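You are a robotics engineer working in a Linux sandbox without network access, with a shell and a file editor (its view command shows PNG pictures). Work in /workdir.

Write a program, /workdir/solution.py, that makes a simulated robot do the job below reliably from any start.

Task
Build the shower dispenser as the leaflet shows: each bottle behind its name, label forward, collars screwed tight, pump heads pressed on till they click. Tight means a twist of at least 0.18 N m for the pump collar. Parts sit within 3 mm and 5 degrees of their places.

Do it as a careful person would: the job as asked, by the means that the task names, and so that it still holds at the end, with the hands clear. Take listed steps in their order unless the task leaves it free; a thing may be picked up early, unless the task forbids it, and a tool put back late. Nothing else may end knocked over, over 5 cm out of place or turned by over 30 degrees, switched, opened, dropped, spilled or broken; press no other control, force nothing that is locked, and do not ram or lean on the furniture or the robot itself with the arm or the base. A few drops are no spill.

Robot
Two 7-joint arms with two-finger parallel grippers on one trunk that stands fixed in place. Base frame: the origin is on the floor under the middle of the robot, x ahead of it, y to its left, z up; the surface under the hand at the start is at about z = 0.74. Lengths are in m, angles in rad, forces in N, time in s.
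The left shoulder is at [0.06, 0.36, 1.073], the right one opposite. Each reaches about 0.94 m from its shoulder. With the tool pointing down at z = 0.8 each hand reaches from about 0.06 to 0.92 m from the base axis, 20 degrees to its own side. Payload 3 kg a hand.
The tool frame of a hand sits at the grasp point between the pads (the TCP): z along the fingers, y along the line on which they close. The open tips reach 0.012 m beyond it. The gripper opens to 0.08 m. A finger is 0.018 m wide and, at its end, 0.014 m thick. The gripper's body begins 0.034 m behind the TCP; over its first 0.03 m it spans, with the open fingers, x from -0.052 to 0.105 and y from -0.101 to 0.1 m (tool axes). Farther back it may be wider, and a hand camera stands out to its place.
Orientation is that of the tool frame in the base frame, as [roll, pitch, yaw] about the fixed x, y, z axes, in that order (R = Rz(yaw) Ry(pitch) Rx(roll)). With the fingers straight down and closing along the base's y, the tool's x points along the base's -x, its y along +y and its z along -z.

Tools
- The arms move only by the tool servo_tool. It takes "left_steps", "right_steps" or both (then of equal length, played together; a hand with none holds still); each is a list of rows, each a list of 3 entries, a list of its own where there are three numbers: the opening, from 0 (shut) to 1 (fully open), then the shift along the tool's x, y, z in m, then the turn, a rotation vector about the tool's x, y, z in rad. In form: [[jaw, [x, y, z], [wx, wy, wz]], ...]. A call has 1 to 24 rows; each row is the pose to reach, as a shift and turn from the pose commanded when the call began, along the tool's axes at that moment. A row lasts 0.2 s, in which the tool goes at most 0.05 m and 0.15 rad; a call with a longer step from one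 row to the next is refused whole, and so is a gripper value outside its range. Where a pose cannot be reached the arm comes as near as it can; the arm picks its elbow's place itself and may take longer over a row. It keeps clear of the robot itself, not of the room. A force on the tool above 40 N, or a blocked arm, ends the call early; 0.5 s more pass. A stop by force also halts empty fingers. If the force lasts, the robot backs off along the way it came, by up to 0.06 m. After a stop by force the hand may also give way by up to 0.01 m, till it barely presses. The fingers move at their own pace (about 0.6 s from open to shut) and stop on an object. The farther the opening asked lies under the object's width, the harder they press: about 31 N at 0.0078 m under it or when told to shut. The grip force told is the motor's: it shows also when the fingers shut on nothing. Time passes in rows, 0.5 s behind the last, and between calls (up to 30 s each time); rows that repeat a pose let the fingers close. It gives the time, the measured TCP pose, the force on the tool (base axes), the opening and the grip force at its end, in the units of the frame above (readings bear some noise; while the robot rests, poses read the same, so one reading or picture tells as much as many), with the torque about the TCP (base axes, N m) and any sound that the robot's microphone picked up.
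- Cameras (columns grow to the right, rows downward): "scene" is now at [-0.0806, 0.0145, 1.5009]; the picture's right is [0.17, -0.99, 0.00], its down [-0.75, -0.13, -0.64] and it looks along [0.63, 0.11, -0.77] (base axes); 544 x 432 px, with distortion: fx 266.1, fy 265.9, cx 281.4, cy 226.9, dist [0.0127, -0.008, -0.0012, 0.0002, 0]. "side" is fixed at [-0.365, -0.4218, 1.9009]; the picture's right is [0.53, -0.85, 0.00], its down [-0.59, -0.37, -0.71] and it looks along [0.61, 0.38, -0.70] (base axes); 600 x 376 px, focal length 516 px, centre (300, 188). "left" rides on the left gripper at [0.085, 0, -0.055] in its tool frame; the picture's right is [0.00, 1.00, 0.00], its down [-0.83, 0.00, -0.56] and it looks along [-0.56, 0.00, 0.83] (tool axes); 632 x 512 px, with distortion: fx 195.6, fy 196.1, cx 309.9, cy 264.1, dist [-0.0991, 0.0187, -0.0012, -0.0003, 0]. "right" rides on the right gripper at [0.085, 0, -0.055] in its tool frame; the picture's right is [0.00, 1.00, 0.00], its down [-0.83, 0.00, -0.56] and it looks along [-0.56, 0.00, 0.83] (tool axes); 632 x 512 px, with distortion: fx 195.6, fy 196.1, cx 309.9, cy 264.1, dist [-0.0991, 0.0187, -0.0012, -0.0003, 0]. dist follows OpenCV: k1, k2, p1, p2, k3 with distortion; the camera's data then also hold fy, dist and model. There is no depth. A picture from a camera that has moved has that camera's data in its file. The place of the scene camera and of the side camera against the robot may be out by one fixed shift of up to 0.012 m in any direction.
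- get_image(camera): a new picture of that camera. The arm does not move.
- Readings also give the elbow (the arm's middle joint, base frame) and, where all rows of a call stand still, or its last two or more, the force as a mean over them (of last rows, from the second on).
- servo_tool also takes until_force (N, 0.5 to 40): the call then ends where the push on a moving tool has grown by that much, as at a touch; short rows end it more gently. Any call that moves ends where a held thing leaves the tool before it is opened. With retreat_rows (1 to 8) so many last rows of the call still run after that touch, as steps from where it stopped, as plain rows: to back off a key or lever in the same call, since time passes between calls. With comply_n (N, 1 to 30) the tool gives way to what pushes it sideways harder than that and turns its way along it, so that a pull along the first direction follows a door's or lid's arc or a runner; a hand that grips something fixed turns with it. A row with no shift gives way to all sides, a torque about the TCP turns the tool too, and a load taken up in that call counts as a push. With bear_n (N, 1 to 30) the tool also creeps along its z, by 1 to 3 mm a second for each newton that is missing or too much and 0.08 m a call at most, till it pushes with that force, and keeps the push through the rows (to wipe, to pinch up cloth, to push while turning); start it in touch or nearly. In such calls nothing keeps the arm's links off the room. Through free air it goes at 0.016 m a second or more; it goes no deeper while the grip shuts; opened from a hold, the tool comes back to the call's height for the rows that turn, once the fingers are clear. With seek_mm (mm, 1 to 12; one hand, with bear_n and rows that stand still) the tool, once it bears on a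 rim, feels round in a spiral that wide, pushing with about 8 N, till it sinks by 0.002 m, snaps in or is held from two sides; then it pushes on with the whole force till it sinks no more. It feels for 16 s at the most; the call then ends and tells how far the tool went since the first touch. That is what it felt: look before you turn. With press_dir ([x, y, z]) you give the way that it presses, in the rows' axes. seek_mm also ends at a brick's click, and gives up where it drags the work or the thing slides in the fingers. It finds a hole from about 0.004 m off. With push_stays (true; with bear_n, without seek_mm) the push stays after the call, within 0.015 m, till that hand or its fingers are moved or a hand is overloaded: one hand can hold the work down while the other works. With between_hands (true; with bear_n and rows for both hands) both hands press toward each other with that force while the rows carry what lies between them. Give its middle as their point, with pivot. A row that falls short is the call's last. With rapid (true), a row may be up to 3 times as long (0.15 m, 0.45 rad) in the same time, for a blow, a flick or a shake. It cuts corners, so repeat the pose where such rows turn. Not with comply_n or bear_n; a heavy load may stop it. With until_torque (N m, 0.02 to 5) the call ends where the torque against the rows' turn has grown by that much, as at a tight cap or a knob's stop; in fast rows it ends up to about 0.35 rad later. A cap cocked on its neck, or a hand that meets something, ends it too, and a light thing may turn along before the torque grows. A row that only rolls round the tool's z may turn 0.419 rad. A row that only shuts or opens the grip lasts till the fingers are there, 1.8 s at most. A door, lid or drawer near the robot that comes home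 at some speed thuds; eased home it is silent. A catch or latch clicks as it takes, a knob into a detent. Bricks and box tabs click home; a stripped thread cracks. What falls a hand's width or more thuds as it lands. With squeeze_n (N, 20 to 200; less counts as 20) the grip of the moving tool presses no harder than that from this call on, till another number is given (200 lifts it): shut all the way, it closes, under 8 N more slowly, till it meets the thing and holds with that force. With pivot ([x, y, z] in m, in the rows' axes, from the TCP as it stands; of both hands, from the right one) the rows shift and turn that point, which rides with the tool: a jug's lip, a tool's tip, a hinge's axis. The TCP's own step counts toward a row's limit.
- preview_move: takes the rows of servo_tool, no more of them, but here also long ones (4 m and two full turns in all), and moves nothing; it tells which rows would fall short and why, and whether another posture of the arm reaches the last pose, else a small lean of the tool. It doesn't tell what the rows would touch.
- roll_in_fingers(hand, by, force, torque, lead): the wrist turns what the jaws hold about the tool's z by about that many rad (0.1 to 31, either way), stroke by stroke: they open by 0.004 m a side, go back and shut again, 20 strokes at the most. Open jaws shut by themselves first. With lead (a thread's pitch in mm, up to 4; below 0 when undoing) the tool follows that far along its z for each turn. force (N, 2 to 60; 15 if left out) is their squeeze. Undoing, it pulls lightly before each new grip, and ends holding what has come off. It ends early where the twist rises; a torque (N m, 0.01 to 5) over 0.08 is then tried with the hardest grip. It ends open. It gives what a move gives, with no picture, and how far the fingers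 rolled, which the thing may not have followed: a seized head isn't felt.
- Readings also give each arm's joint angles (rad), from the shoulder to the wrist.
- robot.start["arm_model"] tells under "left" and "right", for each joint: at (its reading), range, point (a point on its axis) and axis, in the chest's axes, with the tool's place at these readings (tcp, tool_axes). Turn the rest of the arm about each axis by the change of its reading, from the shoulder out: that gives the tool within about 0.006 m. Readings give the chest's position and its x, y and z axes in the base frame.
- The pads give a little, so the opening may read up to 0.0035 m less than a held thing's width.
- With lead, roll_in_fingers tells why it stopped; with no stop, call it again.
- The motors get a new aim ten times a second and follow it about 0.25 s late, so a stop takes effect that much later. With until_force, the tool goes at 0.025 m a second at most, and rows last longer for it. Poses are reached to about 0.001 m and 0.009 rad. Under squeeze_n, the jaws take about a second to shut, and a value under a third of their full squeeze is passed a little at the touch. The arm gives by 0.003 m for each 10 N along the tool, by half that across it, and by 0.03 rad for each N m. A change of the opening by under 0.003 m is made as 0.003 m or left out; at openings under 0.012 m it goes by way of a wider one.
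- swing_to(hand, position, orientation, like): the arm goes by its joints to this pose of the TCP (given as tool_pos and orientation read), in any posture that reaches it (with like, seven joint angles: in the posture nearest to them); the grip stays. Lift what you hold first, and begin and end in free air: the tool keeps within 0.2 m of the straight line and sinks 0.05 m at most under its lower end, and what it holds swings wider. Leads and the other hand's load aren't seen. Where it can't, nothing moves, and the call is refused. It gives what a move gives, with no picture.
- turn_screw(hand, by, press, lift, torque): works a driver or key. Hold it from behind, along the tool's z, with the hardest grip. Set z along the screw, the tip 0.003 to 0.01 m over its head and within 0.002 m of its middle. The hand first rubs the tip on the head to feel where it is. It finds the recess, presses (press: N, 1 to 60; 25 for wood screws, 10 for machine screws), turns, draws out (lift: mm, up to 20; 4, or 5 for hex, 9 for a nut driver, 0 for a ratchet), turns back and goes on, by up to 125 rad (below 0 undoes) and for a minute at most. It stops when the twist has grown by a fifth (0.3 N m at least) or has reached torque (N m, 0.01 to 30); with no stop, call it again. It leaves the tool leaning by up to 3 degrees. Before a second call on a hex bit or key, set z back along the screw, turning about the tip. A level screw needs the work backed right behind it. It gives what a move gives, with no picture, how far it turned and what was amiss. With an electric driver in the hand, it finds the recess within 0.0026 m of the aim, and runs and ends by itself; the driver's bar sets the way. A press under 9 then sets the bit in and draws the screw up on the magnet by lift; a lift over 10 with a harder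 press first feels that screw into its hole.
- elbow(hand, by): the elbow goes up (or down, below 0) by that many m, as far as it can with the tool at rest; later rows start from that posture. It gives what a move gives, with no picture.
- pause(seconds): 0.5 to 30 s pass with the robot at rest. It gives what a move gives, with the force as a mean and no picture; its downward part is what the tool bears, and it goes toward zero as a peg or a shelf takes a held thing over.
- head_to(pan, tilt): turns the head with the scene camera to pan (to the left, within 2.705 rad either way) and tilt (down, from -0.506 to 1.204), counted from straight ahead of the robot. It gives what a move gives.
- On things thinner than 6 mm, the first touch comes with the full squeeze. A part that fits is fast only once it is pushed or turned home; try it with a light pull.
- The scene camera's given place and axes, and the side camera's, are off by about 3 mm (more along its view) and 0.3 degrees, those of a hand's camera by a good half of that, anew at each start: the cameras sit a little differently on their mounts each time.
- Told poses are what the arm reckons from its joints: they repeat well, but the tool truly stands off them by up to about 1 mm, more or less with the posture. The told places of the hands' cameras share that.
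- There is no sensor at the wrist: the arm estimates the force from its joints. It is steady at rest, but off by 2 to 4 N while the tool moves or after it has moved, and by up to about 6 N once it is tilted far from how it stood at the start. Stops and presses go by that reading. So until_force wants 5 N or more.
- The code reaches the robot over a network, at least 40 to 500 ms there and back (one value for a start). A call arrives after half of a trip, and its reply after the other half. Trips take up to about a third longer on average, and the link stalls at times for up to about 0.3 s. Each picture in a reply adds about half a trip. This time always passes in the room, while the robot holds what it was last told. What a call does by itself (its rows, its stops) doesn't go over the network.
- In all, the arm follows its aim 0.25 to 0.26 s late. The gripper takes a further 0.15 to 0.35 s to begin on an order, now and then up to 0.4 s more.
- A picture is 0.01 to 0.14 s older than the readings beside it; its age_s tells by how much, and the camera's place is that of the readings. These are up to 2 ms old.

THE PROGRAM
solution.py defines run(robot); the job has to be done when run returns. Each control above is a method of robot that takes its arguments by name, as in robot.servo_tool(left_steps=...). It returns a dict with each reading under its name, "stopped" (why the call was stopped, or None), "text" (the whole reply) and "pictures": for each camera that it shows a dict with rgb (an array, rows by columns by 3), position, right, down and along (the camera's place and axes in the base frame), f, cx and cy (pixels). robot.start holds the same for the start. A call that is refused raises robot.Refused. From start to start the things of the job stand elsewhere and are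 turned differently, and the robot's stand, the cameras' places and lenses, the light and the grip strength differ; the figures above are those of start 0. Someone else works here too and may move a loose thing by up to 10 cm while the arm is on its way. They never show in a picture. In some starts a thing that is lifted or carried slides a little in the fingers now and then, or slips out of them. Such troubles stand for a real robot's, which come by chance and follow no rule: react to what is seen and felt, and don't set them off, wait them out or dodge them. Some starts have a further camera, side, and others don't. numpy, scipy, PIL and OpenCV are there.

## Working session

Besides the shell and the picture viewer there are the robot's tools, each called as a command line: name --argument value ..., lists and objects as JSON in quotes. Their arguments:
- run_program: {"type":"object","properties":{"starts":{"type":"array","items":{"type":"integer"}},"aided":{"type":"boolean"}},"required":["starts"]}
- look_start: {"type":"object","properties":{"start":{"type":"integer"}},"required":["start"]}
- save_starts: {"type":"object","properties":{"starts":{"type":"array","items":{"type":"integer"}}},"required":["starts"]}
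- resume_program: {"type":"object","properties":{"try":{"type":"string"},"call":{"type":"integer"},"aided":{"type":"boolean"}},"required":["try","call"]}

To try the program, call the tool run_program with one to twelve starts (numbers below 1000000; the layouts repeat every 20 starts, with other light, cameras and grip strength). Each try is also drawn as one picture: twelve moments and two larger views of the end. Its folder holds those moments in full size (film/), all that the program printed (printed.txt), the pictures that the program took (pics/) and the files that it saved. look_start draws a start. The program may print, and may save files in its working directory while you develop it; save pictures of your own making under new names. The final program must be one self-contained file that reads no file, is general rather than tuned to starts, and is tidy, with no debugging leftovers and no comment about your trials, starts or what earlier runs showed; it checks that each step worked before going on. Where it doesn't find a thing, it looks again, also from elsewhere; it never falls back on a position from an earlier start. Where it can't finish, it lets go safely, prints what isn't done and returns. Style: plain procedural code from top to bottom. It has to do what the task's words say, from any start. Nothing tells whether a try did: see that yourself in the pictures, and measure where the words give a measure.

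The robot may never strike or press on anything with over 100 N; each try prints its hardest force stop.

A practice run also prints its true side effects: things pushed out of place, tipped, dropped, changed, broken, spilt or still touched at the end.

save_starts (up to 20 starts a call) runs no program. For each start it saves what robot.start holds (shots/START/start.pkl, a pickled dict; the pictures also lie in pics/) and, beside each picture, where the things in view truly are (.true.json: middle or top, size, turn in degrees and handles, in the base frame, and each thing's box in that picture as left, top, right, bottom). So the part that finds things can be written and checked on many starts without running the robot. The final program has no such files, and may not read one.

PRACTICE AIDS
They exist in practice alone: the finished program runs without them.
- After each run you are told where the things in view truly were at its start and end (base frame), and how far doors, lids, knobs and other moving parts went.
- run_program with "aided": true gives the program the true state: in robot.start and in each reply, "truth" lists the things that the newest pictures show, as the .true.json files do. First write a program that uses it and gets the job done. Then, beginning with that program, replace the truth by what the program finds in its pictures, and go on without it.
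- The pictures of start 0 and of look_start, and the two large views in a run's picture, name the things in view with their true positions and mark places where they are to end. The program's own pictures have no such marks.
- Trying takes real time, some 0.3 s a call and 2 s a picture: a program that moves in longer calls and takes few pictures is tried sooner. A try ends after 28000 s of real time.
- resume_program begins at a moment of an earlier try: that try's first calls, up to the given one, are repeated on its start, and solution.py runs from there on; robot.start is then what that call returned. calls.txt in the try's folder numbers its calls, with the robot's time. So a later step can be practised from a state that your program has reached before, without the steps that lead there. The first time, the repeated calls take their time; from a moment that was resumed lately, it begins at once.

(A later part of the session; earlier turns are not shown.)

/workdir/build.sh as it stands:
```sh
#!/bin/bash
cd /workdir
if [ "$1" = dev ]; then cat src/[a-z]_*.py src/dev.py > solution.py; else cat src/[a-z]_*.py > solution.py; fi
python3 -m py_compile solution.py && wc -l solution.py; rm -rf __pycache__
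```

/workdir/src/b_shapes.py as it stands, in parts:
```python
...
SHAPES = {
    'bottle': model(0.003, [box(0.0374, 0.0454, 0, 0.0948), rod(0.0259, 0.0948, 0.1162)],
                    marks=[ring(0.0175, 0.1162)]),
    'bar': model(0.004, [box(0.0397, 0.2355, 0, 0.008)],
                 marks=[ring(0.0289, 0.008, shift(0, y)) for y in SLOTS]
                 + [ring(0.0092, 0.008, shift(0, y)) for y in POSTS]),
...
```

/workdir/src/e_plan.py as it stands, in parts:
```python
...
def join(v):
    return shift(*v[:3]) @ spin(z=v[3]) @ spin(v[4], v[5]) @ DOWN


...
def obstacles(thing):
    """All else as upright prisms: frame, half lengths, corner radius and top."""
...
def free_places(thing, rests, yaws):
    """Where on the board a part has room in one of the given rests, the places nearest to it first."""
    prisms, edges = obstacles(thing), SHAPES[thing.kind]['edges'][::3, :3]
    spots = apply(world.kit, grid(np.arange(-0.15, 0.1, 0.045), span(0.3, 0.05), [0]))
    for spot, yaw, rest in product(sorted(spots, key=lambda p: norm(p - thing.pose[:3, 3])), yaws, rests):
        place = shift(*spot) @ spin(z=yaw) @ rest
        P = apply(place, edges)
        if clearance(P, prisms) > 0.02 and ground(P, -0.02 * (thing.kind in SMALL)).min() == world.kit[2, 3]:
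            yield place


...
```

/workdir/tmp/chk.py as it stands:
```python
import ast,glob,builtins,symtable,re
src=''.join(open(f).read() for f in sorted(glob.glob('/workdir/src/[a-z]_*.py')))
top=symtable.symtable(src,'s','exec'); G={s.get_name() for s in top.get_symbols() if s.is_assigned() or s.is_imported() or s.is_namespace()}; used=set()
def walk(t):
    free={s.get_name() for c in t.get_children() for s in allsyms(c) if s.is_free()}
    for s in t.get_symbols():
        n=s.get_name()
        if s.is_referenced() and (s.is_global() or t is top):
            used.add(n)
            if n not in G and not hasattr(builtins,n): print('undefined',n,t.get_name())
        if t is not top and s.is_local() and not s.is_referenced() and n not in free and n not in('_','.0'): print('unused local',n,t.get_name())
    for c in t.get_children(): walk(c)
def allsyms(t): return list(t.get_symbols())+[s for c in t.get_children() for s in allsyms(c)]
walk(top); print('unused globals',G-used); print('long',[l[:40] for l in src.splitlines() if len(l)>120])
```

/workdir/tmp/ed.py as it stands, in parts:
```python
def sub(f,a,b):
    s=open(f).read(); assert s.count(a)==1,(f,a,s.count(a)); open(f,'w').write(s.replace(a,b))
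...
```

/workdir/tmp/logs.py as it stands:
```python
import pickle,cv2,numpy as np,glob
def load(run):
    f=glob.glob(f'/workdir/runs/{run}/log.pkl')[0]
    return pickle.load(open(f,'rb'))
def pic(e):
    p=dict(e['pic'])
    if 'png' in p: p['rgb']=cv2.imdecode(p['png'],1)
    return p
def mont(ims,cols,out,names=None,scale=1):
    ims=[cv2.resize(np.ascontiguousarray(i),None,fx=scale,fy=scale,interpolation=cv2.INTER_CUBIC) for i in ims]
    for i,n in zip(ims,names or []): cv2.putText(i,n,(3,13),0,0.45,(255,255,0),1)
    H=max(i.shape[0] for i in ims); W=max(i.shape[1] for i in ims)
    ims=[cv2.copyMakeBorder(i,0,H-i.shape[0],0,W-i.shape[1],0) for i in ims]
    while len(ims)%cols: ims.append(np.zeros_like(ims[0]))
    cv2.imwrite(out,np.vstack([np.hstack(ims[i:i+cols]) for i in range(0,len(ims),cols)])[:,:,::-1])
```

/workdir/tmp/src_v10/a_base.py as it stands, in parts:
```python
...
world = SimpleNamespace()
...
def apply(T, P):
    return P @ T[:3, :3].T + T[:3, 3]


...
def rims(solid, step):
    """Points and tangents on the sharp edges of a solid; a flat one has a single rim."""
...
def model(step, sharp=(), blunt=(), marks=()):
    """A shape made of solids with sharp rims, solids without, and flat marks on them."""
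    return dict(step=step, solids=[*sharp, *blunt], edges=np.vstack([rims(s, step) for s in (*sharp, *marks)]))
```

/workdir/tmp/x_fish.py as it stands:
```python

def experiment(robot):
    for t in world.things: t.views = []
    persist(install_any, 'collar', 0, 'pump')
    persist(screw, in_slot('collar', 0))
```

```bash
cd /workdir; cat src/dev.py; cat tmp/t80.py; sed -n 1,60p runs/056_start385/log.txt | cut -c1-260
```

```text
# ================================================================ development wrapper
import pickle, time, traceback, functools
np.set_printoptions(precision=1, suppress=True, linewidth=220)
LOG = []
LOGF = open('log.txt', 'w')
DEV = SimpleNamespace(truth=None, calls=0, depth=0, tq='', cpu=time.process_time())
NAME = {'bottle': 'bottle', 'bar': 'locking bar', 'pump': 'dispenser pump', 'collar': 'pump collar', 'head': 'pump head'}


def say(*a):
    t = world.reply['time'] if hasattr(world, 'reply') else 0
    print('%4.0f #%d' % (t, DEV.calls), ' ' * DEV.depth, *a, file=LOGF)
    LOGF.flush()


def rel(T):
    if T is None:
        return 'None'
    R = inv(world.kit) @ T
    return '(%.1f %.1f %.1f y%.0f l%.1f)' % (*(R[:3, 3] * 1000), yaw_of(R) / DEG, lean_of(R) / DEG)


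def off(thing):
    if DEV.truth is None or thing.pose is None:
        return ''
    c = []
    for e in DEV.truth:
        if NAME[thing.kind] in e['name'] and 'foot_top_z' in e:
            T = shift(e['centre'][0], e['centre'][1], e['foot_top_z'][0]) @ spin(z=(e['yaw'] + 90) * DEG)
            c.append((T @ shift(0.0085) if thing.kind == 'head' else T, e))
    if not c:
        return 'no truth'
    T, e = min(c, key=lambda x: norm(x[0][:3, 3] - thing.pose[:3, 3]))
    return 'err %s y%.0f true tilt %s' % ((thing.pose - T)[:3, 3] * 1000, wrap(yaw_of(thing.pose) - yaw_of(T)) / DEG, e['tilt'])


class Spy:
    def __init__(self, robot):
        self.robot, self.start, self.Refused = robot, robot.start, robot.Refused

    def __getattr__(self, name):
        def call(**kw):
            r = getattr(self.robot, name)(**kw)
            DEV.calls += 1
            if 'truth' in r and r.get('pictures'):
                DEV.truth = r['truth']
            LOG.append(dict(call=name, n=DEV.calls, kw={k: v for k, v in kw.items() if 'steps' not in k},
                            r={k: v for k, v in r.items() if k not in ('truth', 'pictures', 'text')}))
            if name == 'get_image':
                p = dict(r['pictures'][kw['camera']])
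                p['png'] = cv2.imencode('.webp', p.pop('rgb'), [cv2.IMWRITE_WEBP_QUALITY, 101])[1] if False else cv2.imencode('.png', p.pop('rgb'), [cv2.IMWRITE_PNG_COMPRESSION, 3])[1]
                DEV.pic = p
            if r.get('heard'):
                say('HEARD', r['heard'])
            if r.get('stopped') and 'as much as was asked' not in r['stopped']:
                say('STOP', r['stopped'])
            for k in r if name != 'elbow' else ():
                if not k.startswith(('left_', 'right_', 'chest', 'head ', 'stopped', 'time', 'text', 'truth', 'pictures', 'taken', 'heard', 'stops so', 'hardest')) and 'allow a turn' not in k:
                    say('NOTE', k, str(r[k])[:100])
            if 'until_torque' in kw and r['stopped']:
                DEV.tq = r['stopped'][11:17]
            return r
        return call


def _init(self, message):
    Exception.__init__(self, message)
    say('TROUBLE', message)
Trouble.__init__ = _init


def hook(name, after=None, before=None):
    inner = globals()[name]
    @functools.wraps(inner)
    def outer(*a, **k):
        if before:
            before(*a, **k)
        out = inner(*a, **k)
        if after:
            after(out, *a, **k)
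        return out
    globals()[name] = outer


def _snap(view, hand):
    LOG.append(dict(tag=traceback.extract_stack()[-5].name + '/' + traceback.extract_stack()[-3].name, hand=hand, pic=DEV.pic, T=view['tool'].copy(), opening=view['opening'], truth=DEV.truth,
                    n=DEV.calls, time=world.reply['time'], kit=world.kit, caddy=getattr(world, 'caddy', None), mount=dict(world.mount), bias=dict(world.bias), origin=getattr(world, 'origin', None),
                    things=[dict(vars(t), views=[]) for t in world.things], held=[t is world.held for t in world.things], in_hand=getattr(world, 'in_hand', None)))


def gdesc(g):
    if np.isinf(g.cost):
        return 'NONE'
    return '%s cost %.1f tilt %.0f yaw %.0f open %.0f' % (g.hand, g.cost, lean_of(g.take @ DOWN) / DEG, yaw_of(g.take @ DOWN) / DEG, g.opening * 1000)


hook('snapshot', _snap)
hook('find_kit', lambda out, v: say('kit', None if out is None else (out[:3, 3] * 1000, round(yaw_of(out) / DEG, 2))))
hook('calibrate', lambda out, h, v, s: say('calibrated', h, out[:3, 3] * 1000, round(yaw_of(out) / DEG, 2)))
hook('survey', lambda out: [say('found', t.kind, rel(t.pose), t.hue and round(t.hue, 2), round(t.label_weight, 1), off(t)) for t in world.things])
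hook('install', lambda out, t, s, b=None: say('INSTALLED' if out else 'NOT YET', t.kind, rel(t.pose), off(t), 'cpu %.0f' % (time.process_time() - DEV.cpu)), lambda t, s, b=None: say('== install', t.kind, s, rel(t.pose)))
hook('pick', lambda out, t, g: say('picked', 'open %.1f' % (reading(g.hand, 'opening') * 1000), reading(g.hand, 'grip_force')), lambda t, g: say('pick', gdesc(g), rel(g.goal)))
hook('check_loose_parts', lambda out, v, t: say('hover', rel(t.pose), off(t)))
def _held(out, t, v):
    d = untwist(inv(t.pose) @ out)
    say('held change', d[:3] * 1000, d[3:] / DEG, off(SimpleNamespace(kind=t.kind, pose=out)))
hook('fit_held', _held)
hook('seat_over', lambda out, b, g, v: say('seat', rel(out), 'base', off(b)))
hook('lower', lambda out, t, h, g, b: say('lowered dz %.1f' % ((world.aim[h] @ world.in_hand - out)[2, 3] * 1000), reading(h, 'contact_force')))
hook('press_down', lambda out, h, d: say('pressed', reading(h, 'contact_force'), rel(world.aim[h])))
hook('see_at', lambda out, t, g, v: say('seen', rel(t.pose), '%.2f' % DEV.sup, off(t)))
hook('stroke', lambda out, h, p, lo, hi, s: (say('stroke %.0f squeeze %d twist %.2f' % ((hi - lo) / DEG, s, out), DEV.tq), setattr(DEV, 'tq', '')))
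hook('locate', lambda out, ts, *a, **k: DEV.miss and say('locate', ts[0].kind, [rel(t.pose) for t in DEV.miss]), lambda ts, *a, **k: setattr(DEV, 'miss', [t for t in ts if t.pose is None]))
hook('is_fast', lambda out, h: DEV.was or say('NOTE PULL', out, DEV.sup), lambda h: setattr(DEV, 'was', world.fast))
hook('lose', lambda out, t, p: say('LOSE', t.kind))
hook('plan_relay', lambda out, t, g: say('RELAY', rel(getattr(out, 'goal', None))))
hook('plan_rough_move', lambda out, t: say('NOTE ROUGH', rel(t.pose), 'roll %.0f' % roll_of(t.pose), '->', 'NONE' if out is NO_WAY else (rel(out.goal), out.hand, round(out.cost), out.width, 'lean %.0f' % (180 - lean_of(t.pose @ out.take) / DEG))))
_fit = fit
def fit(*a, **k):
    out = _fit(*a, **k)
    DEV.fit = out
    return out
hook('follow_caddy', lambda out, v: say('caddy', rel(world.caddy), '%.2f %.2f %.2f' % (yaw_of(inv(world.kit) @ world.caddy) / DEG, *DEV.fit[1:]), 'LOST' if out is None else ''))
hook('fit_seated', lambda out, t, s, v: setattr(DEV, 'sup', out[1]))
_run = run


def run(robot):
    try:
        _run(Spy(robot))
    except Exception as error:
        traceback.print_exc(file=LOGF)
        print('CRASH', repr(error)[:100])
    say('END cpu %.0f' % (time.process_time() - DEV.cpu))
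    pickle.dump(LOG, open('log.pkl', 'wb'))
from h import *
L=load(sys.argv[1]); a,b=int(sys.argv[2]),int(sys.argv[3]); h=sys.argv[4]
for e in L:
    if 'call' in e and e['call']!='get_image' and a<=e['n']<=b:
        r=e['r']; print(e['n'],e['call'][:6],e['kw'],np.round(r[h+'_tool_pos'],3).tolist(),np.round(r[h+'_orientation'],2),'F',np.round(r[h+'_contact_force']),'o',r[h+'_opening'],'q',np.round(r[h+'_joint angles'],1),'el',np.round(r[h+'_elbow'],2),(r['stopped'] or '')[:40])
 670 #387  == install collar 0 (18.1 -159.2 -0.0 y-0 l0.1)
 670 #387  RELAY None
 670 #387  NOTE ROUGH (18.1 -159.2 -0.0 y-0 l0.1) roll 95 -> NONE
 670 #387  pick right cost 0.4 tilt 0 yaw 65 open 36 (18.1 -159.2 4.0 y-0 l0.0)
 704 #391  hover (0.2 -69.2 47.2 y-0 l0.1) err [-0.5 -0.   0.1] y-0 true tilt 0
 710 #395  picked open 11.0 33.7
 712 #398  STOP stopped in row 3 (right hand): the force on the tool passed its limit at 49 N (the readings are from after the stop); the commanded pose is now the measured one
 713 #398  TROUBLE stopped in row 3 (right hand): the force on the tool passed its limit at 49 N (the readings are from after the stop); the commanded pose is now the measured one
 719 #403  HEARD thud
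 725 #408  caddy (12.7 -38.6 -0.0 y4 l0.0) 4.00 0.21 0.97 
 725 #408  == install pump 0 (3.8 -71.5 116.8 y-1 l0.7)
 725 #408  pick left cost 0.6 tilt 0 yaw -55 open 36 (17.5 -106.5 47.0 y-1 l0.0)
 735 #413  LOSE pump
 735 #413  TROUBLE a part has been moved
 745 #420  locate pump ['(-34.4 -267.4 4.1 y92 l83.7)']
 756 #423  caddy (12.7 -38.4 -0.0 y4 l0.0) 3.97 0.66 1.00 
 756 #423  == install pump 0 (-34.4 -267.4 4.1 y92 l83.7)
 756 #423  RELAY None
 756 #423  LOSE pump
 756 #423  TROUBLE there is no way to take the pump
 769 #432  locate pump ['(-34.6 -266.3 3.8 y93 l83.5)']
 780 #435  caddy (12.7 -38.4 -0.0 y4 l0.0) 4.02 0.63 1.00 
 780 #435  == install pump 0 (-34.6 -266.3 3.8 y93 l83.5)
 780 #435  RELAY None
 780 #435  LOSE pump
 780 #435  TROUBLE there is no way to take the pump
 789 #442  locate pump ['(-34.6 -266.4 3.9 y93 l83.5)']
 800 #445  caddy (12.7 -38.3 -0.0 y4 l0.0) 3.99 0.60 1.00 
 800 #445  == install pump 0 (-34.6 -266.4 3.9 y93 l83.5)
 800 #445  RELAY None
 800 #445  LOSE pump
 800 #445  TROUBLE there is no way to take the pump
 810 #452  locate pump ['(-34.6 -266.4 3.8 y93 l83.3)']
 821 #455  caddy (12.7 -38.2 -0.0 y4 l0.0) 4.03 0.63 1.00 
 821 #455  == install pump 0 (-34.6 -266.4 3.8 y93 l83.3)
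 821 #455  RELAY None
 821 #455  LOSE pump
 821 #455  TROUBLE there is no way to take the pump
 831 #462  locate pump ['(-34.5 -266.5 3.6 y93 l83.3)']
 842 #465  caddy (12.7 -38.2 -0.0 y4 l0.0) 4.02 0.58 1.00 
 842 #465  == install pump 0 (-34.5 -266.5 3.6 y93 l83.3)
 842 #465  RELAY None
 842 #465  LOSE pump
 842 #465  TROUBLE there is no way to take the pump
 851 #472  locate pump ['(-34.5 -266.5 3.1 y93 l82.9)']
 862 #475  caddy (12.7 -38.2 -0.0 y4 l0.0) 4.01 0.58 1.00 
 862 #475  == install pump 0 (-34.5 -266.5 3.1 y93 l82.9)
 862 #475  RELAY None
 862 #475  LOSE pump
 862 #475  TROUBLE there is no way to take the pump
 872 #482  locate pump ['(-34.6 -266.4 3.8 y93 l83.5)']
 882 #485  caddy (12.7 -38.1 -0.0 y4 l0.0) 4.00 0.59 1.00 
 882 #485  == install pump 0 (-34.6 -266.4 3.8 y93 l83.5)
 882 #485  RELAY None
 882 #485  LOSE pump
 882 #485  TROUBLE there is no way to take the pump
 892 #492  locate pump ['(-34.6 -266.5 3.7 y93 l83.4)']
 904 #496  caddy (12.7 -38.2 -0.0 y4 l0.0) 3.98 0.59 1.00 
 904 #496  == install pump 0 (-34.6 -266.5 3.7 y93 l83.4)
 904 #496  RELAY None
```

```bash
cd /workdir/tmp; cat ed.py; grep -n "\['edges'\]" ../src/[a-g]_*.py
```

```text
def sub(f,a,b):
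    s=open(f).read(); assert s.count(a)==1,(f,a,s.count(a)); open(f,'w').write(s.replace(a,b))
def between(f,a,b,new):
    s=open(f).read(); i=s.index(a); j=s.index(b,i) if b else len(s); open(f,'w').write(s[:i]+new+s[j:])
A,B,C,D,E,F,G=['/workdir/src/'+n+'.py' for n in('a_base','b_shapes','c_vision','d_parts','e_plan','f_move','g_steps')]
V='/workdir/src/dev.py'
../src/b_shapes.py:31:LABELLED = dict(SHAPES['bottle'], edges=np.vstack([SHAPES['bottle']['edges'], LABEL]))
../src/b_shapes.py:90:    points = np.vstack([rims(solid, 0.001) for solid in SHAPES[kind]['solids']] + [SHAPES[kind]['edges']])[:, :3]
../src/c_vision.py:75:    edges = np.vstack([shape['edges']] + [flanks(s, eye, shape['step']) for s in shape['solids'] if s[0]])
../src/c_vision.py:197:                edges=np.vstack([BOARD['edges'], carried(caddy, CADDY['edges'])]))
../src/d_parts.py:87:    middle = apply(pose, shape['edges'][:, :3].mean(0))
../src/d_parts.py:109:    spot = np.r_[(pose @ shape['solids'][0][1])[:2, 3], apply(pose, shape['edges'][:, :3])[:, 2].min()]
../src/e_plan.py:220:    prisms, edges = obstacles(thing), SHAPES[thing.kind]['edges'][::3, :3]
../src/e_plan.py:275:    P = apply(thing.pose, SHAPES[thing.kind]['edges'][:, :3])
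../src/f_move.py:71:        points = np.vstack([points, apply(world.in_hand, SHAPES[world.held.kind]['edges'][:, :3])])
../src/g_steps.py:162:    return thing.pose @ shift(z=SHAPES[thing.kind]['edges'][:, 2].max())
```

```bash
cd /workdir; cat src/d_parts.py
```

```text
# ---------------------------------------------------------------- the parts in pictures

# Shares of a part's edges that the pictures bear out: enough to believe in it, and to look no further.
SURE, PLAIN = 0.42, 0.55


def shades(P, views, blockers):
    """The logarithms of the colours that the pictures show at these points."""
    seen = [colours(view, P)[in_sight(P, view, blockers)] for view in views]
    return np.log(np.vstack(seen + [np.ones((1, 3))]) + 1)


def redness(P, views, blockers):
    """How much redder than green the pictures are at these points."""
    red, green, _ = shades(P, views, blockers).T
    return np.median(red - green)


def board_points():
    return apply(world.kit, grid(np.arange(-0.17, 0.12, 0.02), span(0.32, 0.02), [0]))


def dimmed(view):
    """The view without what is brighter than the board, such as print; the dark small parts stand out in it."""
    level = np.exp(np.median(shades(board_points(), [view], blockers_for(None)), axis=0))
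    return with_edges(view, np.minimum(view['smooth'], np.float32(level)))


def core_points(kind, pose):
    return np.vstack([apply(middle, grid(*[span(0.6, 0.3)] * 3) * half)
                      for _, middle, half in placed(SHAPES[kind]['solids'], pose)])


def bottle_hue(pose, views, blockers):
    """The redness of a bottle beside its label, against that of the grey board."""
    bare = np.vstack([grid(span(0.012, 0.012), [-0.0235, 0.0235], np.arange(0.015, 0.09, 0.015)),
                      grid([-0.0195, 0.0195], span(0.016, 0.008), [0.008, 0.088]),
                      grid([-0.014, 0.014], [-0.018, 0.018], [0.0956])])
    blockers = blockers + placed(SHAPES['bottle']['solids'], pose)
    return redness(apply(pose, bare), views, blockers) - redness(board_points(), views, blockers)


def colour_fits(thing, pose, views):
    """Whether what is seen at pose can be this part: a bottle of its own hue rather than another's;
    a small part not light and, on its side, where its outline is too plain to go by, darker than all round it."""
    blockers = blockers_for(thing)
    if thing.hue is not None:
        hue = bottle_hue(pose, views, blockers)
        return not any(t.slot is None and abs(t.hue - hue) + 0.1 * (t.pose is not None) < abs(thing.hue - hue)
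                       for t in of_kind('bottle'))
    if thing.kind in SMALL:
        core = core_points(thing.kind, pose)
        around = core.mean(0) + rims(ring(0.07, 0), 0.005)[:, :3]
        own, board, near = (np.median(shades(P, views, blockers)) for P in (core, board_points(), around))
        return own < (min(board, near) - 0.4 if abs(pose[2, 2]) < 0.5 else max(board, near) + 0.2)
    return True


def read_label(bottle, view):
    """Weighs which broad face bears the print, and turns the bottle's frame to have it at -x."""
    eye = apply(inv(bottle.pose), camera_of(view)[:3, 3]) - [0, 0, 0.058]
    side = np.sign(eye[0])
    facing = (abs(eye[0]) - 0.019) / norm(eye)
    face = apply(bottle.pose, grid([side * 0.019], span(0.014, 0.002), np.arange(0.022, 0.089, 0.002)))
    seen = in_sight(face, view, blockers_for(bottle)).reshape(15, -1)
    count = seen.sum(0)
    shade = np.log(colours(view, face) + 10).reshape(15, -1, 3)
    profile = (shade * seen[..., None]).sum(0) / np.maximum(count, 1)[:, None]
    usable = np.minimum(np.minimum(count[4:], count[2:-2]), count[:-4]) >= 8
    if facing < 0.25 or usable.sum() < 15:
        return
    print_marks = norm(profile[4:] - 2 * profile[2:-2] + profile[:-4], axis=1)[usable].mean()
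    bottle.label_weight -= side * facing * np.clip(np.log(print_marks / 0.045), -1, 1)
    if bottle.label_weight < 0:
        bottle.pose = bottle.pose @ spin(z=np.pi)
        bottle.label_weight *= -1


def fit_resting(thing, pose, views, schedule=FINE, height=0.0001):
    """Fits a part that stands or lies still near pose."""
    shape = shape_of(thing)
    lean = 0.03 if abs(pose[2, 2]) < np.cos(10 * DEG) or thing.kind == 'bar' else 0.004
    if lean > 0.01:
        height = max(height, 0.001)
    middle = apply(pose, shape['edges'][:, :3].mean(0))
    return fit(shape, pose, views, blockers_for(thing), shift(*middle),
               [0.004, 0.004, height, lean, lean, 0.2], schedule)


def neck_support(bottle, pose, views):
    """How well the pictures bear out a neck where a bottle at pose has it."""
    body, neck = SHAPES['bottle']['solids']
    return fit(model(0.002, [neck]), pose, views, blockers_for(bottle) + placed([body], pose), pose @ neck[1],
               [0.0003] * 3 + [0.0001] * 3, FINE[1:])[1]


def rest_turns(kind, rest):
    """A rest turned about the upright, in steps, all the ways in which it looks different."""
    level = abs(rest[2, 2]) > 0.999
    step = {'bar': 4, 'collar': 360}.get(kind, 15) if level else 8
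    return [spin(z=yaw * DEG) @ rest for yaw in range(0, 180 if level and kind in ('bar', 'bottle') else 360, step)]


def other_rests(kind, pose, views):
    """Guesses at how else a small part may rest on the spot where it seems to have this pose."""
    shape = SHAPES[kind]
    spot = np.r_[(pose @ shape['solids'][0][1])[:2, 3], apply(pose, shape['edges'][:, :3])[:, 2].min()]
    spots = spot + grid(span(0.002, 0.001), span(0.002, 0.001), [0])
    on_pump = spot[2] - world.kit[2, 3] > SCREWED_SEAT
    for rest in sum(RESTS[kind][:1 if on_pump else None], []):
        turns = rest_turns(kind, rest)
        for first in range(0, len(turns), 12):
            yield from search(shape, turns[first:first + 12], spots, views, 1, 0)


def fit_any_turn(thing, pose, views):
    """Fits a resting part near pose. A lying bottle's neck is sought at both ends; a small part may be
    any way up, with its spout to any side."""
    def evidence(result):
        count = sum(len(shown_edges(shape_of(thing), result[0], view, [])) for view in views)
        return (result[1] - 0.2) * count * (1 + 0.02 * result[0][:3, 2] @ pose[:3, 2] + 0.02 * (result is fits[0]))

    fits = [fit_resting(thing, pose, views, COARSE)]
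    if thing.kind == 'bottle' and lean_of(pose) > 60 * DEG:
        end_for_end = fits[0][0] @ shift(z=0.0948) @ spin(x=np.pi)
        if neck_support(thing, end_for_end, views) > neck_support(thing, fits[0][0], views) + 0.15:
            return fit_resting(thing, end_for_end, views, COARSE)
    if thing.kind in SMALL:
        fits += [fit_resting(thing, guess, views) for guess in other_rests(thing.kind, fits[0][0], views)]
    return max(fits, key=evidence)


def overlaps(thing, pose):
    """Whether the part at pose would take up the room of another, of the caddy or of the pumps' rack."""
    core = core_points(thing.kind, pose)
    others = solids_of(t for t in world.things if t is not thing) + placed(CADDY['solids'], world.caddy)
    others += placed([RACK] * (thing.kind != 'pump'), world.kit)
    return any((np.abs(apply(inv(middle), core)) < np.maximum(0.7 * half, half - 0.006)).all(1).any()
               for _, middle, half in others)


def recognise(thing, guesses, views, least):
    """Gives the part the guessed pose that the pictures bear out best, if any has the least support."""
    thing.label_weight, best = 0, None
    for guess in guesses:
        pose, support, shown = fit_resting(thing, guess, views, COARSE)
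        if support > least and shown > 0.55 and not overlaps(thing, pose) and colour_fits(thing, pose, views):
            least, best = support, pose
    if best is None:
        return
    thing.pose, thing.views = fit_any_turn(thing, best, views)[0], views
    for view in views if thing.kind == 'bottle' else ():
        read_label(thing, view)


def ground(P, margin=0.0):
    """The height of the board, or of the table beside it, under points."""
    _, middle, half = BOARD['solids'][0]
    on_board = (np.abs(apply(inv(world.kit @ middle), P))[:, :2] < half[:2] + margin).all(1)
    return world.kit[2, 3] - 2 * half[2] * ~on_board


def resting_spots(kind, centre, reach, raised):
    """A fine grid round a point: of the free places on the board and the table or, if raised,
    of those on the tops of the bigger things that stand there."""
    spots = apply(world.kit, grid(np.arange(-0.28, 0.22, 0.004), span(0.48, 0.004), [0]))
    spots = spots[norm(spots[:, :2] - centre[:2], axis=1) < reach]
    spots[:, 2] = ground(spots)

    def over(middle, half, margin):
        return (np.abs(apply(inv(middle), spots))[:, :2] < half[:2] + margin).all(1)

    fixed = placed([RACK], world.kit) + placed(CADDY['solids'][:1], world.caddy)
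    if not raised:
        return spots[~np.any([over(middle, half, 0) for _, middle, half in fixed], axis=0)]
    built = [solid for solid in solids_of(t for t in world.things if t.slot is not None) if not solid[0]]
    tops, depths = (solids_of(of_kind('bar')), [0]) if kind in SMALL else (fixed + built, (0, 0.008, 0.016))
    return np.vstack([spots[:0]] + [spots[over(middle, half, 0.012)] * [1, 1, 0] + [0, 0, middle[2, 3] + half[2] - sunk]
                                    for _, middle, half in tops for sunk in depths])


def resting_guesses(kind, rests, spots, views):
    """The likeliest poses of a part in one of the given rests, turned any way."""
    if not len(spots):
        return []
    return [pose for rest in rests for pose in search(SHAPES[kind], rest_turns(kind, rest), spots, views, 8, 0.012)]


def guess_rounds(kind, views, centre, reach, thorough):
    """Ever more guesses at a part's pose, the likeliest first, each time with the support that settles it."""
    guesses = [world.kit @ store for store in STORES.get(kind, [])]
    yield guesses, SURE
    rounds = product(RESTS[kind], sorted({False, thorough}))
    for rests, raised in sorted(rounds, key=lambda pair: pair[1] and kind in SMALL):
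        guesses += resting_guesses(kind, rests, resting_spots(kind, centre, reach, raised), views)
        yield guesses, PLAIN if thorough else SURE
    yield guesses, SURE


def locate(things, views, centre, reach, thorough=False):
    """Looks for parts of one kind where they are kept, then on the ground within reach of centre;
    if thorough, also on top of other things."""
    for guesses, least in guess_rounds(things[0].kind, views, centre, reach, thorough):
        for thing in things:
            if thing.pose is None:
                recognise(thing, guesses, views, least)
        if all(thing.pose is not None for thing in things):
            return


def fit_seated(thing, seat, views):
    """The pose and support of a part that should rest on its seat, or has stuck on its way there."""
    spots = seat[:3, 3] + grid(span(0.002, 0.001), span(0.002, 0.001), np.arange(-0.007, 0.025, 0.001))
    guesses = search(SHAPES[thing.kind], [shift(*-seat[:3, 3]) @ seat], spots, views, 3, 0.002)
    if thing.kind in COCKED:
        guesses += search(SHAPES[thing.kind], COCKED[thing.kind], spots[spots[:, 2] > seat[2, 3] + 0.006], views, 1, 0)
    height = {'bottle': 0.0005, 'pump': 0.0005}.get(thing.kind, 0.001)
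    fits = [fit_resting(thing, guess, views, height=height) for guess in [seat] + guesses]
    return max(fits, key=lambda f: f[1] + 0.04 * (f is fits[0]))[:2]


def grip_frame(tool, pose):
    """A frame on the part's axis between the pads: y along their closing line, z along the axis."""
    y, axis = tool[:3, 1], pose[:3, 2]
    x = np.cross(y, axis) / norm(np.cross(y, axis))
    frame = shift(*(pose[:3, 3] + axis * ((tool[:3, 3] - pose[:3, 3]) @ axis)))
    frame[:3, :3] = np.array([x, y, np.cross(x, y)]).T
    return frame


def fit_held(thing, view):
    """The pose of the part in the fingers: as it was gripped, unless a slid one fits clearly better."""
    shape, blockers = shape_of(thing), blockers_for(thing)
    frame = grip_frame(view['tool'], thing.pose)
    swivels = thing.kind in ('bottle', 'head')
    gripped = fit(shape, thing.pose, [view], blockers, frame,
                  [0.0004, 0.0002, 0.0002, 0.006, 0.006, 0.05 if swivels else 0.003])
    about_grip = [shift(*-frame[:3, 3]) @ frame @ spin(y=pitch) @ spin(z=yaw) @ inv(frame) @ thing.pose
                  for pitch in span(21 * DEG, 3 * DEG) for yaw in span(30 * DEG * swivels, 6 * DEG)]
    spots = apply(frame, grid(span(0.007, 0.001), [0], np.arange(-0.011, 0.004, 0.001)))
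    slid = [fit(shape, guess, [view], blockers, grip_frame(view['tool'], guess),
                [0.002, 0.0003, 0.002, 0.008, 0.06, 0.1 if swivels else 0.003])
            for guess in [thing.pose] + search(shape, about_grip, spots, [view], 3, 0.002)]

    def evidence(result):
        tipped = np.clip(lean_of(inv(thing.pose) @ result[0]) - 2 * DEG, 0, 0.1)
        return result[1] + 0.06 * (result is gripped) - 1.5 * tipped

    pose, support, _ = max(gripped, *slid, key=evidence)
    if support < 0.33:
        raise Trouble(f'the {thing.kind} is not seen in the fingers')
    return pose
```

```bash
cd /workdir/tmp; cat > e5.py <<'EOF'
from ed import *
sub(A,'''    return dict(step=step, solids=[*sharp, *blunt], edges=np.vstack([rims(s, step) for s in (*sharp, *marks)]))
''','''    return dict(step=step, solids=[*sharp, *blunt], edges=np.vstack([rims(s, step) for s in (*sharp, *marks)]),
                hull=np.vstack([rims(s, step) for s in (*sharp, *blunt, *marks)])[:, :3])
''')
sub(B,'''    points = np.vstack([rims(solid, 0.001) for solid in SHAPES[kind]['solids']] + [SHAPES[kind]['edges']])[:, :3]
''','''    points = SHAPES[kind]['hull']
''')
sub(E,'''    prisms, edges = obstacles(thing), SHAPES[thing.kind]['edges'][::3, :3]
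''','''    prisms, hull = obstacles(thing), SHAPES[thing.kind]['hull'][::3]
''')
sub(E,'''        P = apply(place, edges)
''','''        P = apply(place, hull)
''')
sub(E,'''SHAPES[thing.kind]['edges'][:, :3])''','''SHAPES[thing.kind]['hull'])''')
sub(F,'''SHAPES[world.held.kind]['edges'][:, :3])''','''SHAPES[world.held.kind]['hull'])''')
sub(G,'''SHAPES[thing.kind]['edges'][:, 2].max())''','''SHAPES[thing.kind]['hull'][:, 2].max())''')
EOF
python3 - <<'EOF'
import sys,glob,numpy as np
def load():
    g={}; exec(''.join(open(f).read() for f in sorted(glob.glob('/workdir/src/[a-z]_*.py'))),g); return g
a=load()
exec(open('/workdir/tmp/e5.py').read())
b=load()
for k in a['RESTS']:
    d=max(np.abs(x-y).max() for x,y in zip(sum(a['RESTS'][k],[]),sum(b['RESTS'][k],[])))
    print(k,d*1000,len(b['SHAPES'][k]['hull']),len(a['SHAPES'][k]['edges']))
EOF
python3 resume.py 052_start385 386 x_fish.py
```

```text
bottle 0.0 308 308
bar 0.0 370 370
pump 0.0 249 85
collar 0.0 271 165
head 0.04704897133608714 172 90
```

resume_program --try "052_start385" --call 386 --aided true

```text
start 385: the program ran to its end; ended at 879 s after 117 calls; force stops 0; side effects: none; picture: runs/057_start385/film.png
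truly, at the start (base frame, m): locking bar middle [0.47, 0.05, 0.764], turned -90.0 degrees; square shampoo bottle middle [0.57, 0.3, 0.81], turned -90.0 degrees; dispenser pump middle [0.67, -0.13, 0.808], turned -90.0 degrees; square conditioner bottle middle [0.658, 0.238, 0.81], turned 87.0 degrees; dispenser pump middle [0.67, -0.19, 0.808], turned -90.0 degrees; square shower gel bottle middle [0.665, 0.316, 0.81], turned 37.0 degrees; dispenser pump middle [0.67, -0.25, 0.808], turned -90.0 degrees; pump collar middle [0.581, -0.107, 0.759], turned -55.0 degrees; pump head middle [0.486, -0.125, 0.761], turned -90.0 degrees; pump collar middle [0.58, -0.191, 0.759], turned -90.0 degrees; pump head middle [0.486, -0.191, 0.761], turned -90.0 degrees; pump collar middle [0.595, -0.246, 0.759], turned -169.0 degrees; pump head middle [0.486, -0.257, 0.761], turned -90.0 degrees; letter box lock of flat 5 middle [0.612, -0.56, 1.115], turned to 0.0 degrees (shut 0.0, open 90.0); letter box lock of flat 7 middle [0.612, -0.56, 0.99], turned to 0.0 degrees (shut 0.0, open 90.0); letter flap of flat 7 middle [0.712, -0.546, 1.04], turned to -0.0 degrees (shut 0.0, open 80.0)
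truly, at the end (base frame, m): locking bar middle [0.611, 0.05, 0.858], turned -90.0 degrees; square shampoo bottle middle [0.61, 0.118, 0.817], turned -91.0 degrees; dispenser pump middle [0.609, 0.118, 0.851], turned -88.0 degrees; square conditioner bottle middle [0.61, 0.05, 0.817], turned -92.0 degrees; dispenser pump middle [0.61, 0.05, 0.851], turned -92.0 degrees; square shower gel bottle middle [0.61, -0.018, 0.817], turned -92.0 degrees; dispenser pump middle [0.61, -0.019, 0.851], turned -106.0 degrees; pump collar middle [0.61, 0.05, 0.873], turned -57.0 degrees; pump head middle [0.486, -0.125, 0.761], turned -90.0 degrees; pump collar middle [0.61, -0.018, 0.873], turned -91.0 degrees; pump head middle [0.486, -0.191, 0.761], turned -90.0 degrees; pump collar middle [0.61, 0.118, 0.873], turned -152.0 degrees; pump head middle [0.486, -0.257, 0.761], turned -90.0 degrees; dispenser caddy middle [0.61, 0.05, 0.817], turned -90.0 degrees; grey work board middle [0.58, 0.05, 0.786], turned -90.0 degrees; shower dispenser leaflet middle [0.927, -0.05, 0.873], turned -75.0 degrees
truly, parts that move: letter box lock of flat 5 turns from 0 (shut) to 90 (open) degrees: 0 at the start, 0 to 0 on the way, 0 at the end; letter box lock of flat 7 turns from 0 (shut) to 90 (open) degrees: 0 at the start, 0 to 0 on the way, 0 at the end; letter flap of flat 7 turns from 0 (shut) to 80 (open) degrees: -0 at the start, -0 to -0 on the way, -0 at the end
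```

```bash
cd /workdir; cut -c1-200 runs/057_start385/log.txt | head -50; ./build.sh; python3 tmp/chk.py | grep -v "unused local"
```

```text
 670 #387  == install collar 0 (18.1 -159.2 -0.0 y-0 l0.1)
 670 #387  RELAY None
 670 #387  NOTE ROUGH (18.1 -159.2 -0.0 y-0 l0.1) roll 95 -> NONE
 670 #387  pick right cost 0.4 tilt 0 yaw 65 open 36 (18.1 -159.2 4.0 y-0 l0.0)
 704 #391  hover (0.3 -69.3 47.2 y-0 l0.1) err [-0.5 -0.   0.1] y-0 true tilt 0
 710 #395  picked open 11.0 33.3
 716 #399  LOSE collar
 725 #405  caddy (-0.1 0.1 -0.0 y-0 l0.0) -0.05 0.69 0.99 
 725 #405  held change [0.1 0.2 0. ] [-0. -0. -0.] err [0.4 0.1 0.1] y-0 true tilt 0
 725 #405  seat (0.5 -68.1 47.0 y-0 l0.0) base err [-0.  -0.1 -0. ] y-1 true tilt 0
 728 #408  caddy (-0.1 -0.0 -0.0 y-0 l0.0) -0.05 0.70 0.89 
 728 #408  held change [-0.2  0.2 -0. ] [0.1 0.1 0. ] err [0.4 0.3 0.2] y-0 true tilt 0
 728 #408  seat (0.6 -68.0 47.0 y-0 l0.0) base err [ 0.5  0.1 -0. ] y-1 true tilt 0
 733 #410  lowered dz 0.4 [2.8, 2.1, 0.4]
 736 #414  seen (1.2 -67.3 46.8 y-0 l0.0) 0.62 err [ 0.5 -0.  -0.3] y-0 true tilt 0
 747 #422  locate collar ['(-12.6 -196.6 0.0 y-0 l0.0)']
 752 #425  caddy (-0.2 -0.0 -0.0 y0 l0.0) 0.08 0.59 0.99 
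 752 #425  == install pump 0 (1.2 -67.3 46.8 y-0 l0.0)
 752 #425  INSTALLED pump (1.2 -67.3 46.8 y-0 l0.0) err [ 0.5 -0.  -0.3] y-0 true tilt 0 cpu 59
 752 #425  NOT YET collar (-12.6 -196.6 0.0 y-0 l0.0) err [-0.2 -0.4 -0.1] y10 true tilt 0 cpu 59
 752 #425  == install collar 0 (-12.6 -196.6 0.0 y-0 l0.0)
 752 #425  pick right cost 4.3 tilt 20 yaw 20 open 50 (-0.1 -68.0 120.0 y20 l0.0)
 761 #430  hover (-13.0 -196.7 0.0 y-0 l0.0) err [-0.6 -0.5 -0.1] y10 true tilt 0
 767 #434  picked open 33.0 32.7
 774 #439  caddy (-0.1 0.1 -0.0 y0 l0.0) 0.05 0.53 1.00 
 774 #439  held change [0.2 0.1 0. ] [ 0.1 -0.  -0. ] err [0.4 0.2 0.5] y9 true tilt 0
 774 #439  seat (1.2 -67.2 120.0 y20 l0.0) base err [ 0.6  0.2 -0.3] y-0 true tilt 0
 776 #442  caddy (-0.1 0.1 -0.0 y0 l0.0) 0.01 0.53 0.99 
 776 #442  held change [ 0.1  0.  -0. ] [ 0.  -0.1 -0. ] err [-0.3  0.2 -0.5] y10 true tilt 0
 776 #442  seat (1.3 -67.1 120.0 y20 l0.0) base err [ 0.8  0.2 -0.3] y-0 true tilt 0
 779 #444  lowered dz 2.4 [-0.5, 0.2, -2.1]
 783 #448  seen (-1.2 -69.0 120.1 y20 l0.0) 0.77 err [0.1 0.2 0. ] y7 true tilt 0
 783 #448  INSTALLED collar (-1.2 -69.0 120.1 y20 l0.0) err [0.1 0.2 0. ] y7 true tilt 0 cpu 64
 791 #454  caddy (-0.0 0.2 -0.0 y0 l0.0) 0.07 0.65 0.97 
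 791 #454  seen (-0.3 -68.6 120.1 y20 l0.0) 0.67 err [1.  0.6 0. ] y7 true tilt 0
 802 #461  stroke 120 squeeze 25 twist 0.04 
 814 #466  stroke 120 squeeze 25 twist 0.02 
 820 #469  STOP stopped in row 6 (right hand): the torque grew by the amount asked; the commanded pose is now the measured one
 827 #474  stroke 120 squeeze 25 twist 0.01 row 6 
 837 #479  stroke 120 squeeze 25 twist 0.03 
 848 #484  stroke 120 squeeze 25 twist 0.00 
 859 #489  stroke 120 squeeze 25 twist 0.00 
 864 #492  STOP stopped in row 11 (right hand): the torque grew by the amount asked; the commanded pose is now the measured one
 869 #494  stroke 120 squeeze 25 twist 0.47 row 11
 873 #497  STOP stopped in row 2 (right hand): the torque grew by the amount asked; the commanded pose is now the measured one
 877 #500  stroke 120 squeeze 25 twist 0.32 row 2 
 879 #503  caddy (0.1 0.3 -0.0 y0 l0.0) 0.02 0.58 0.85 
 879 #503  seen (0.2 -68.3 114.3 y-0 l0.0) 0.65 err [ 0.5 -0.1  0.2] y1 true tilt 0
 879 #503  END cpu 65
1925 solution.py
unused globals {'run'}
long []
```

```bash
cd /workdir; rm -rf tmp/src_v11; cp -r src tmp/src_v11; tail -5 solution.py
```

```text
        stand_clear()
    except (Trouble, robot.Refused) as error:
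        print(f'The hand is not clear of the work: {error}.')
    if not undone:
        print('The dispenser is built.')
```

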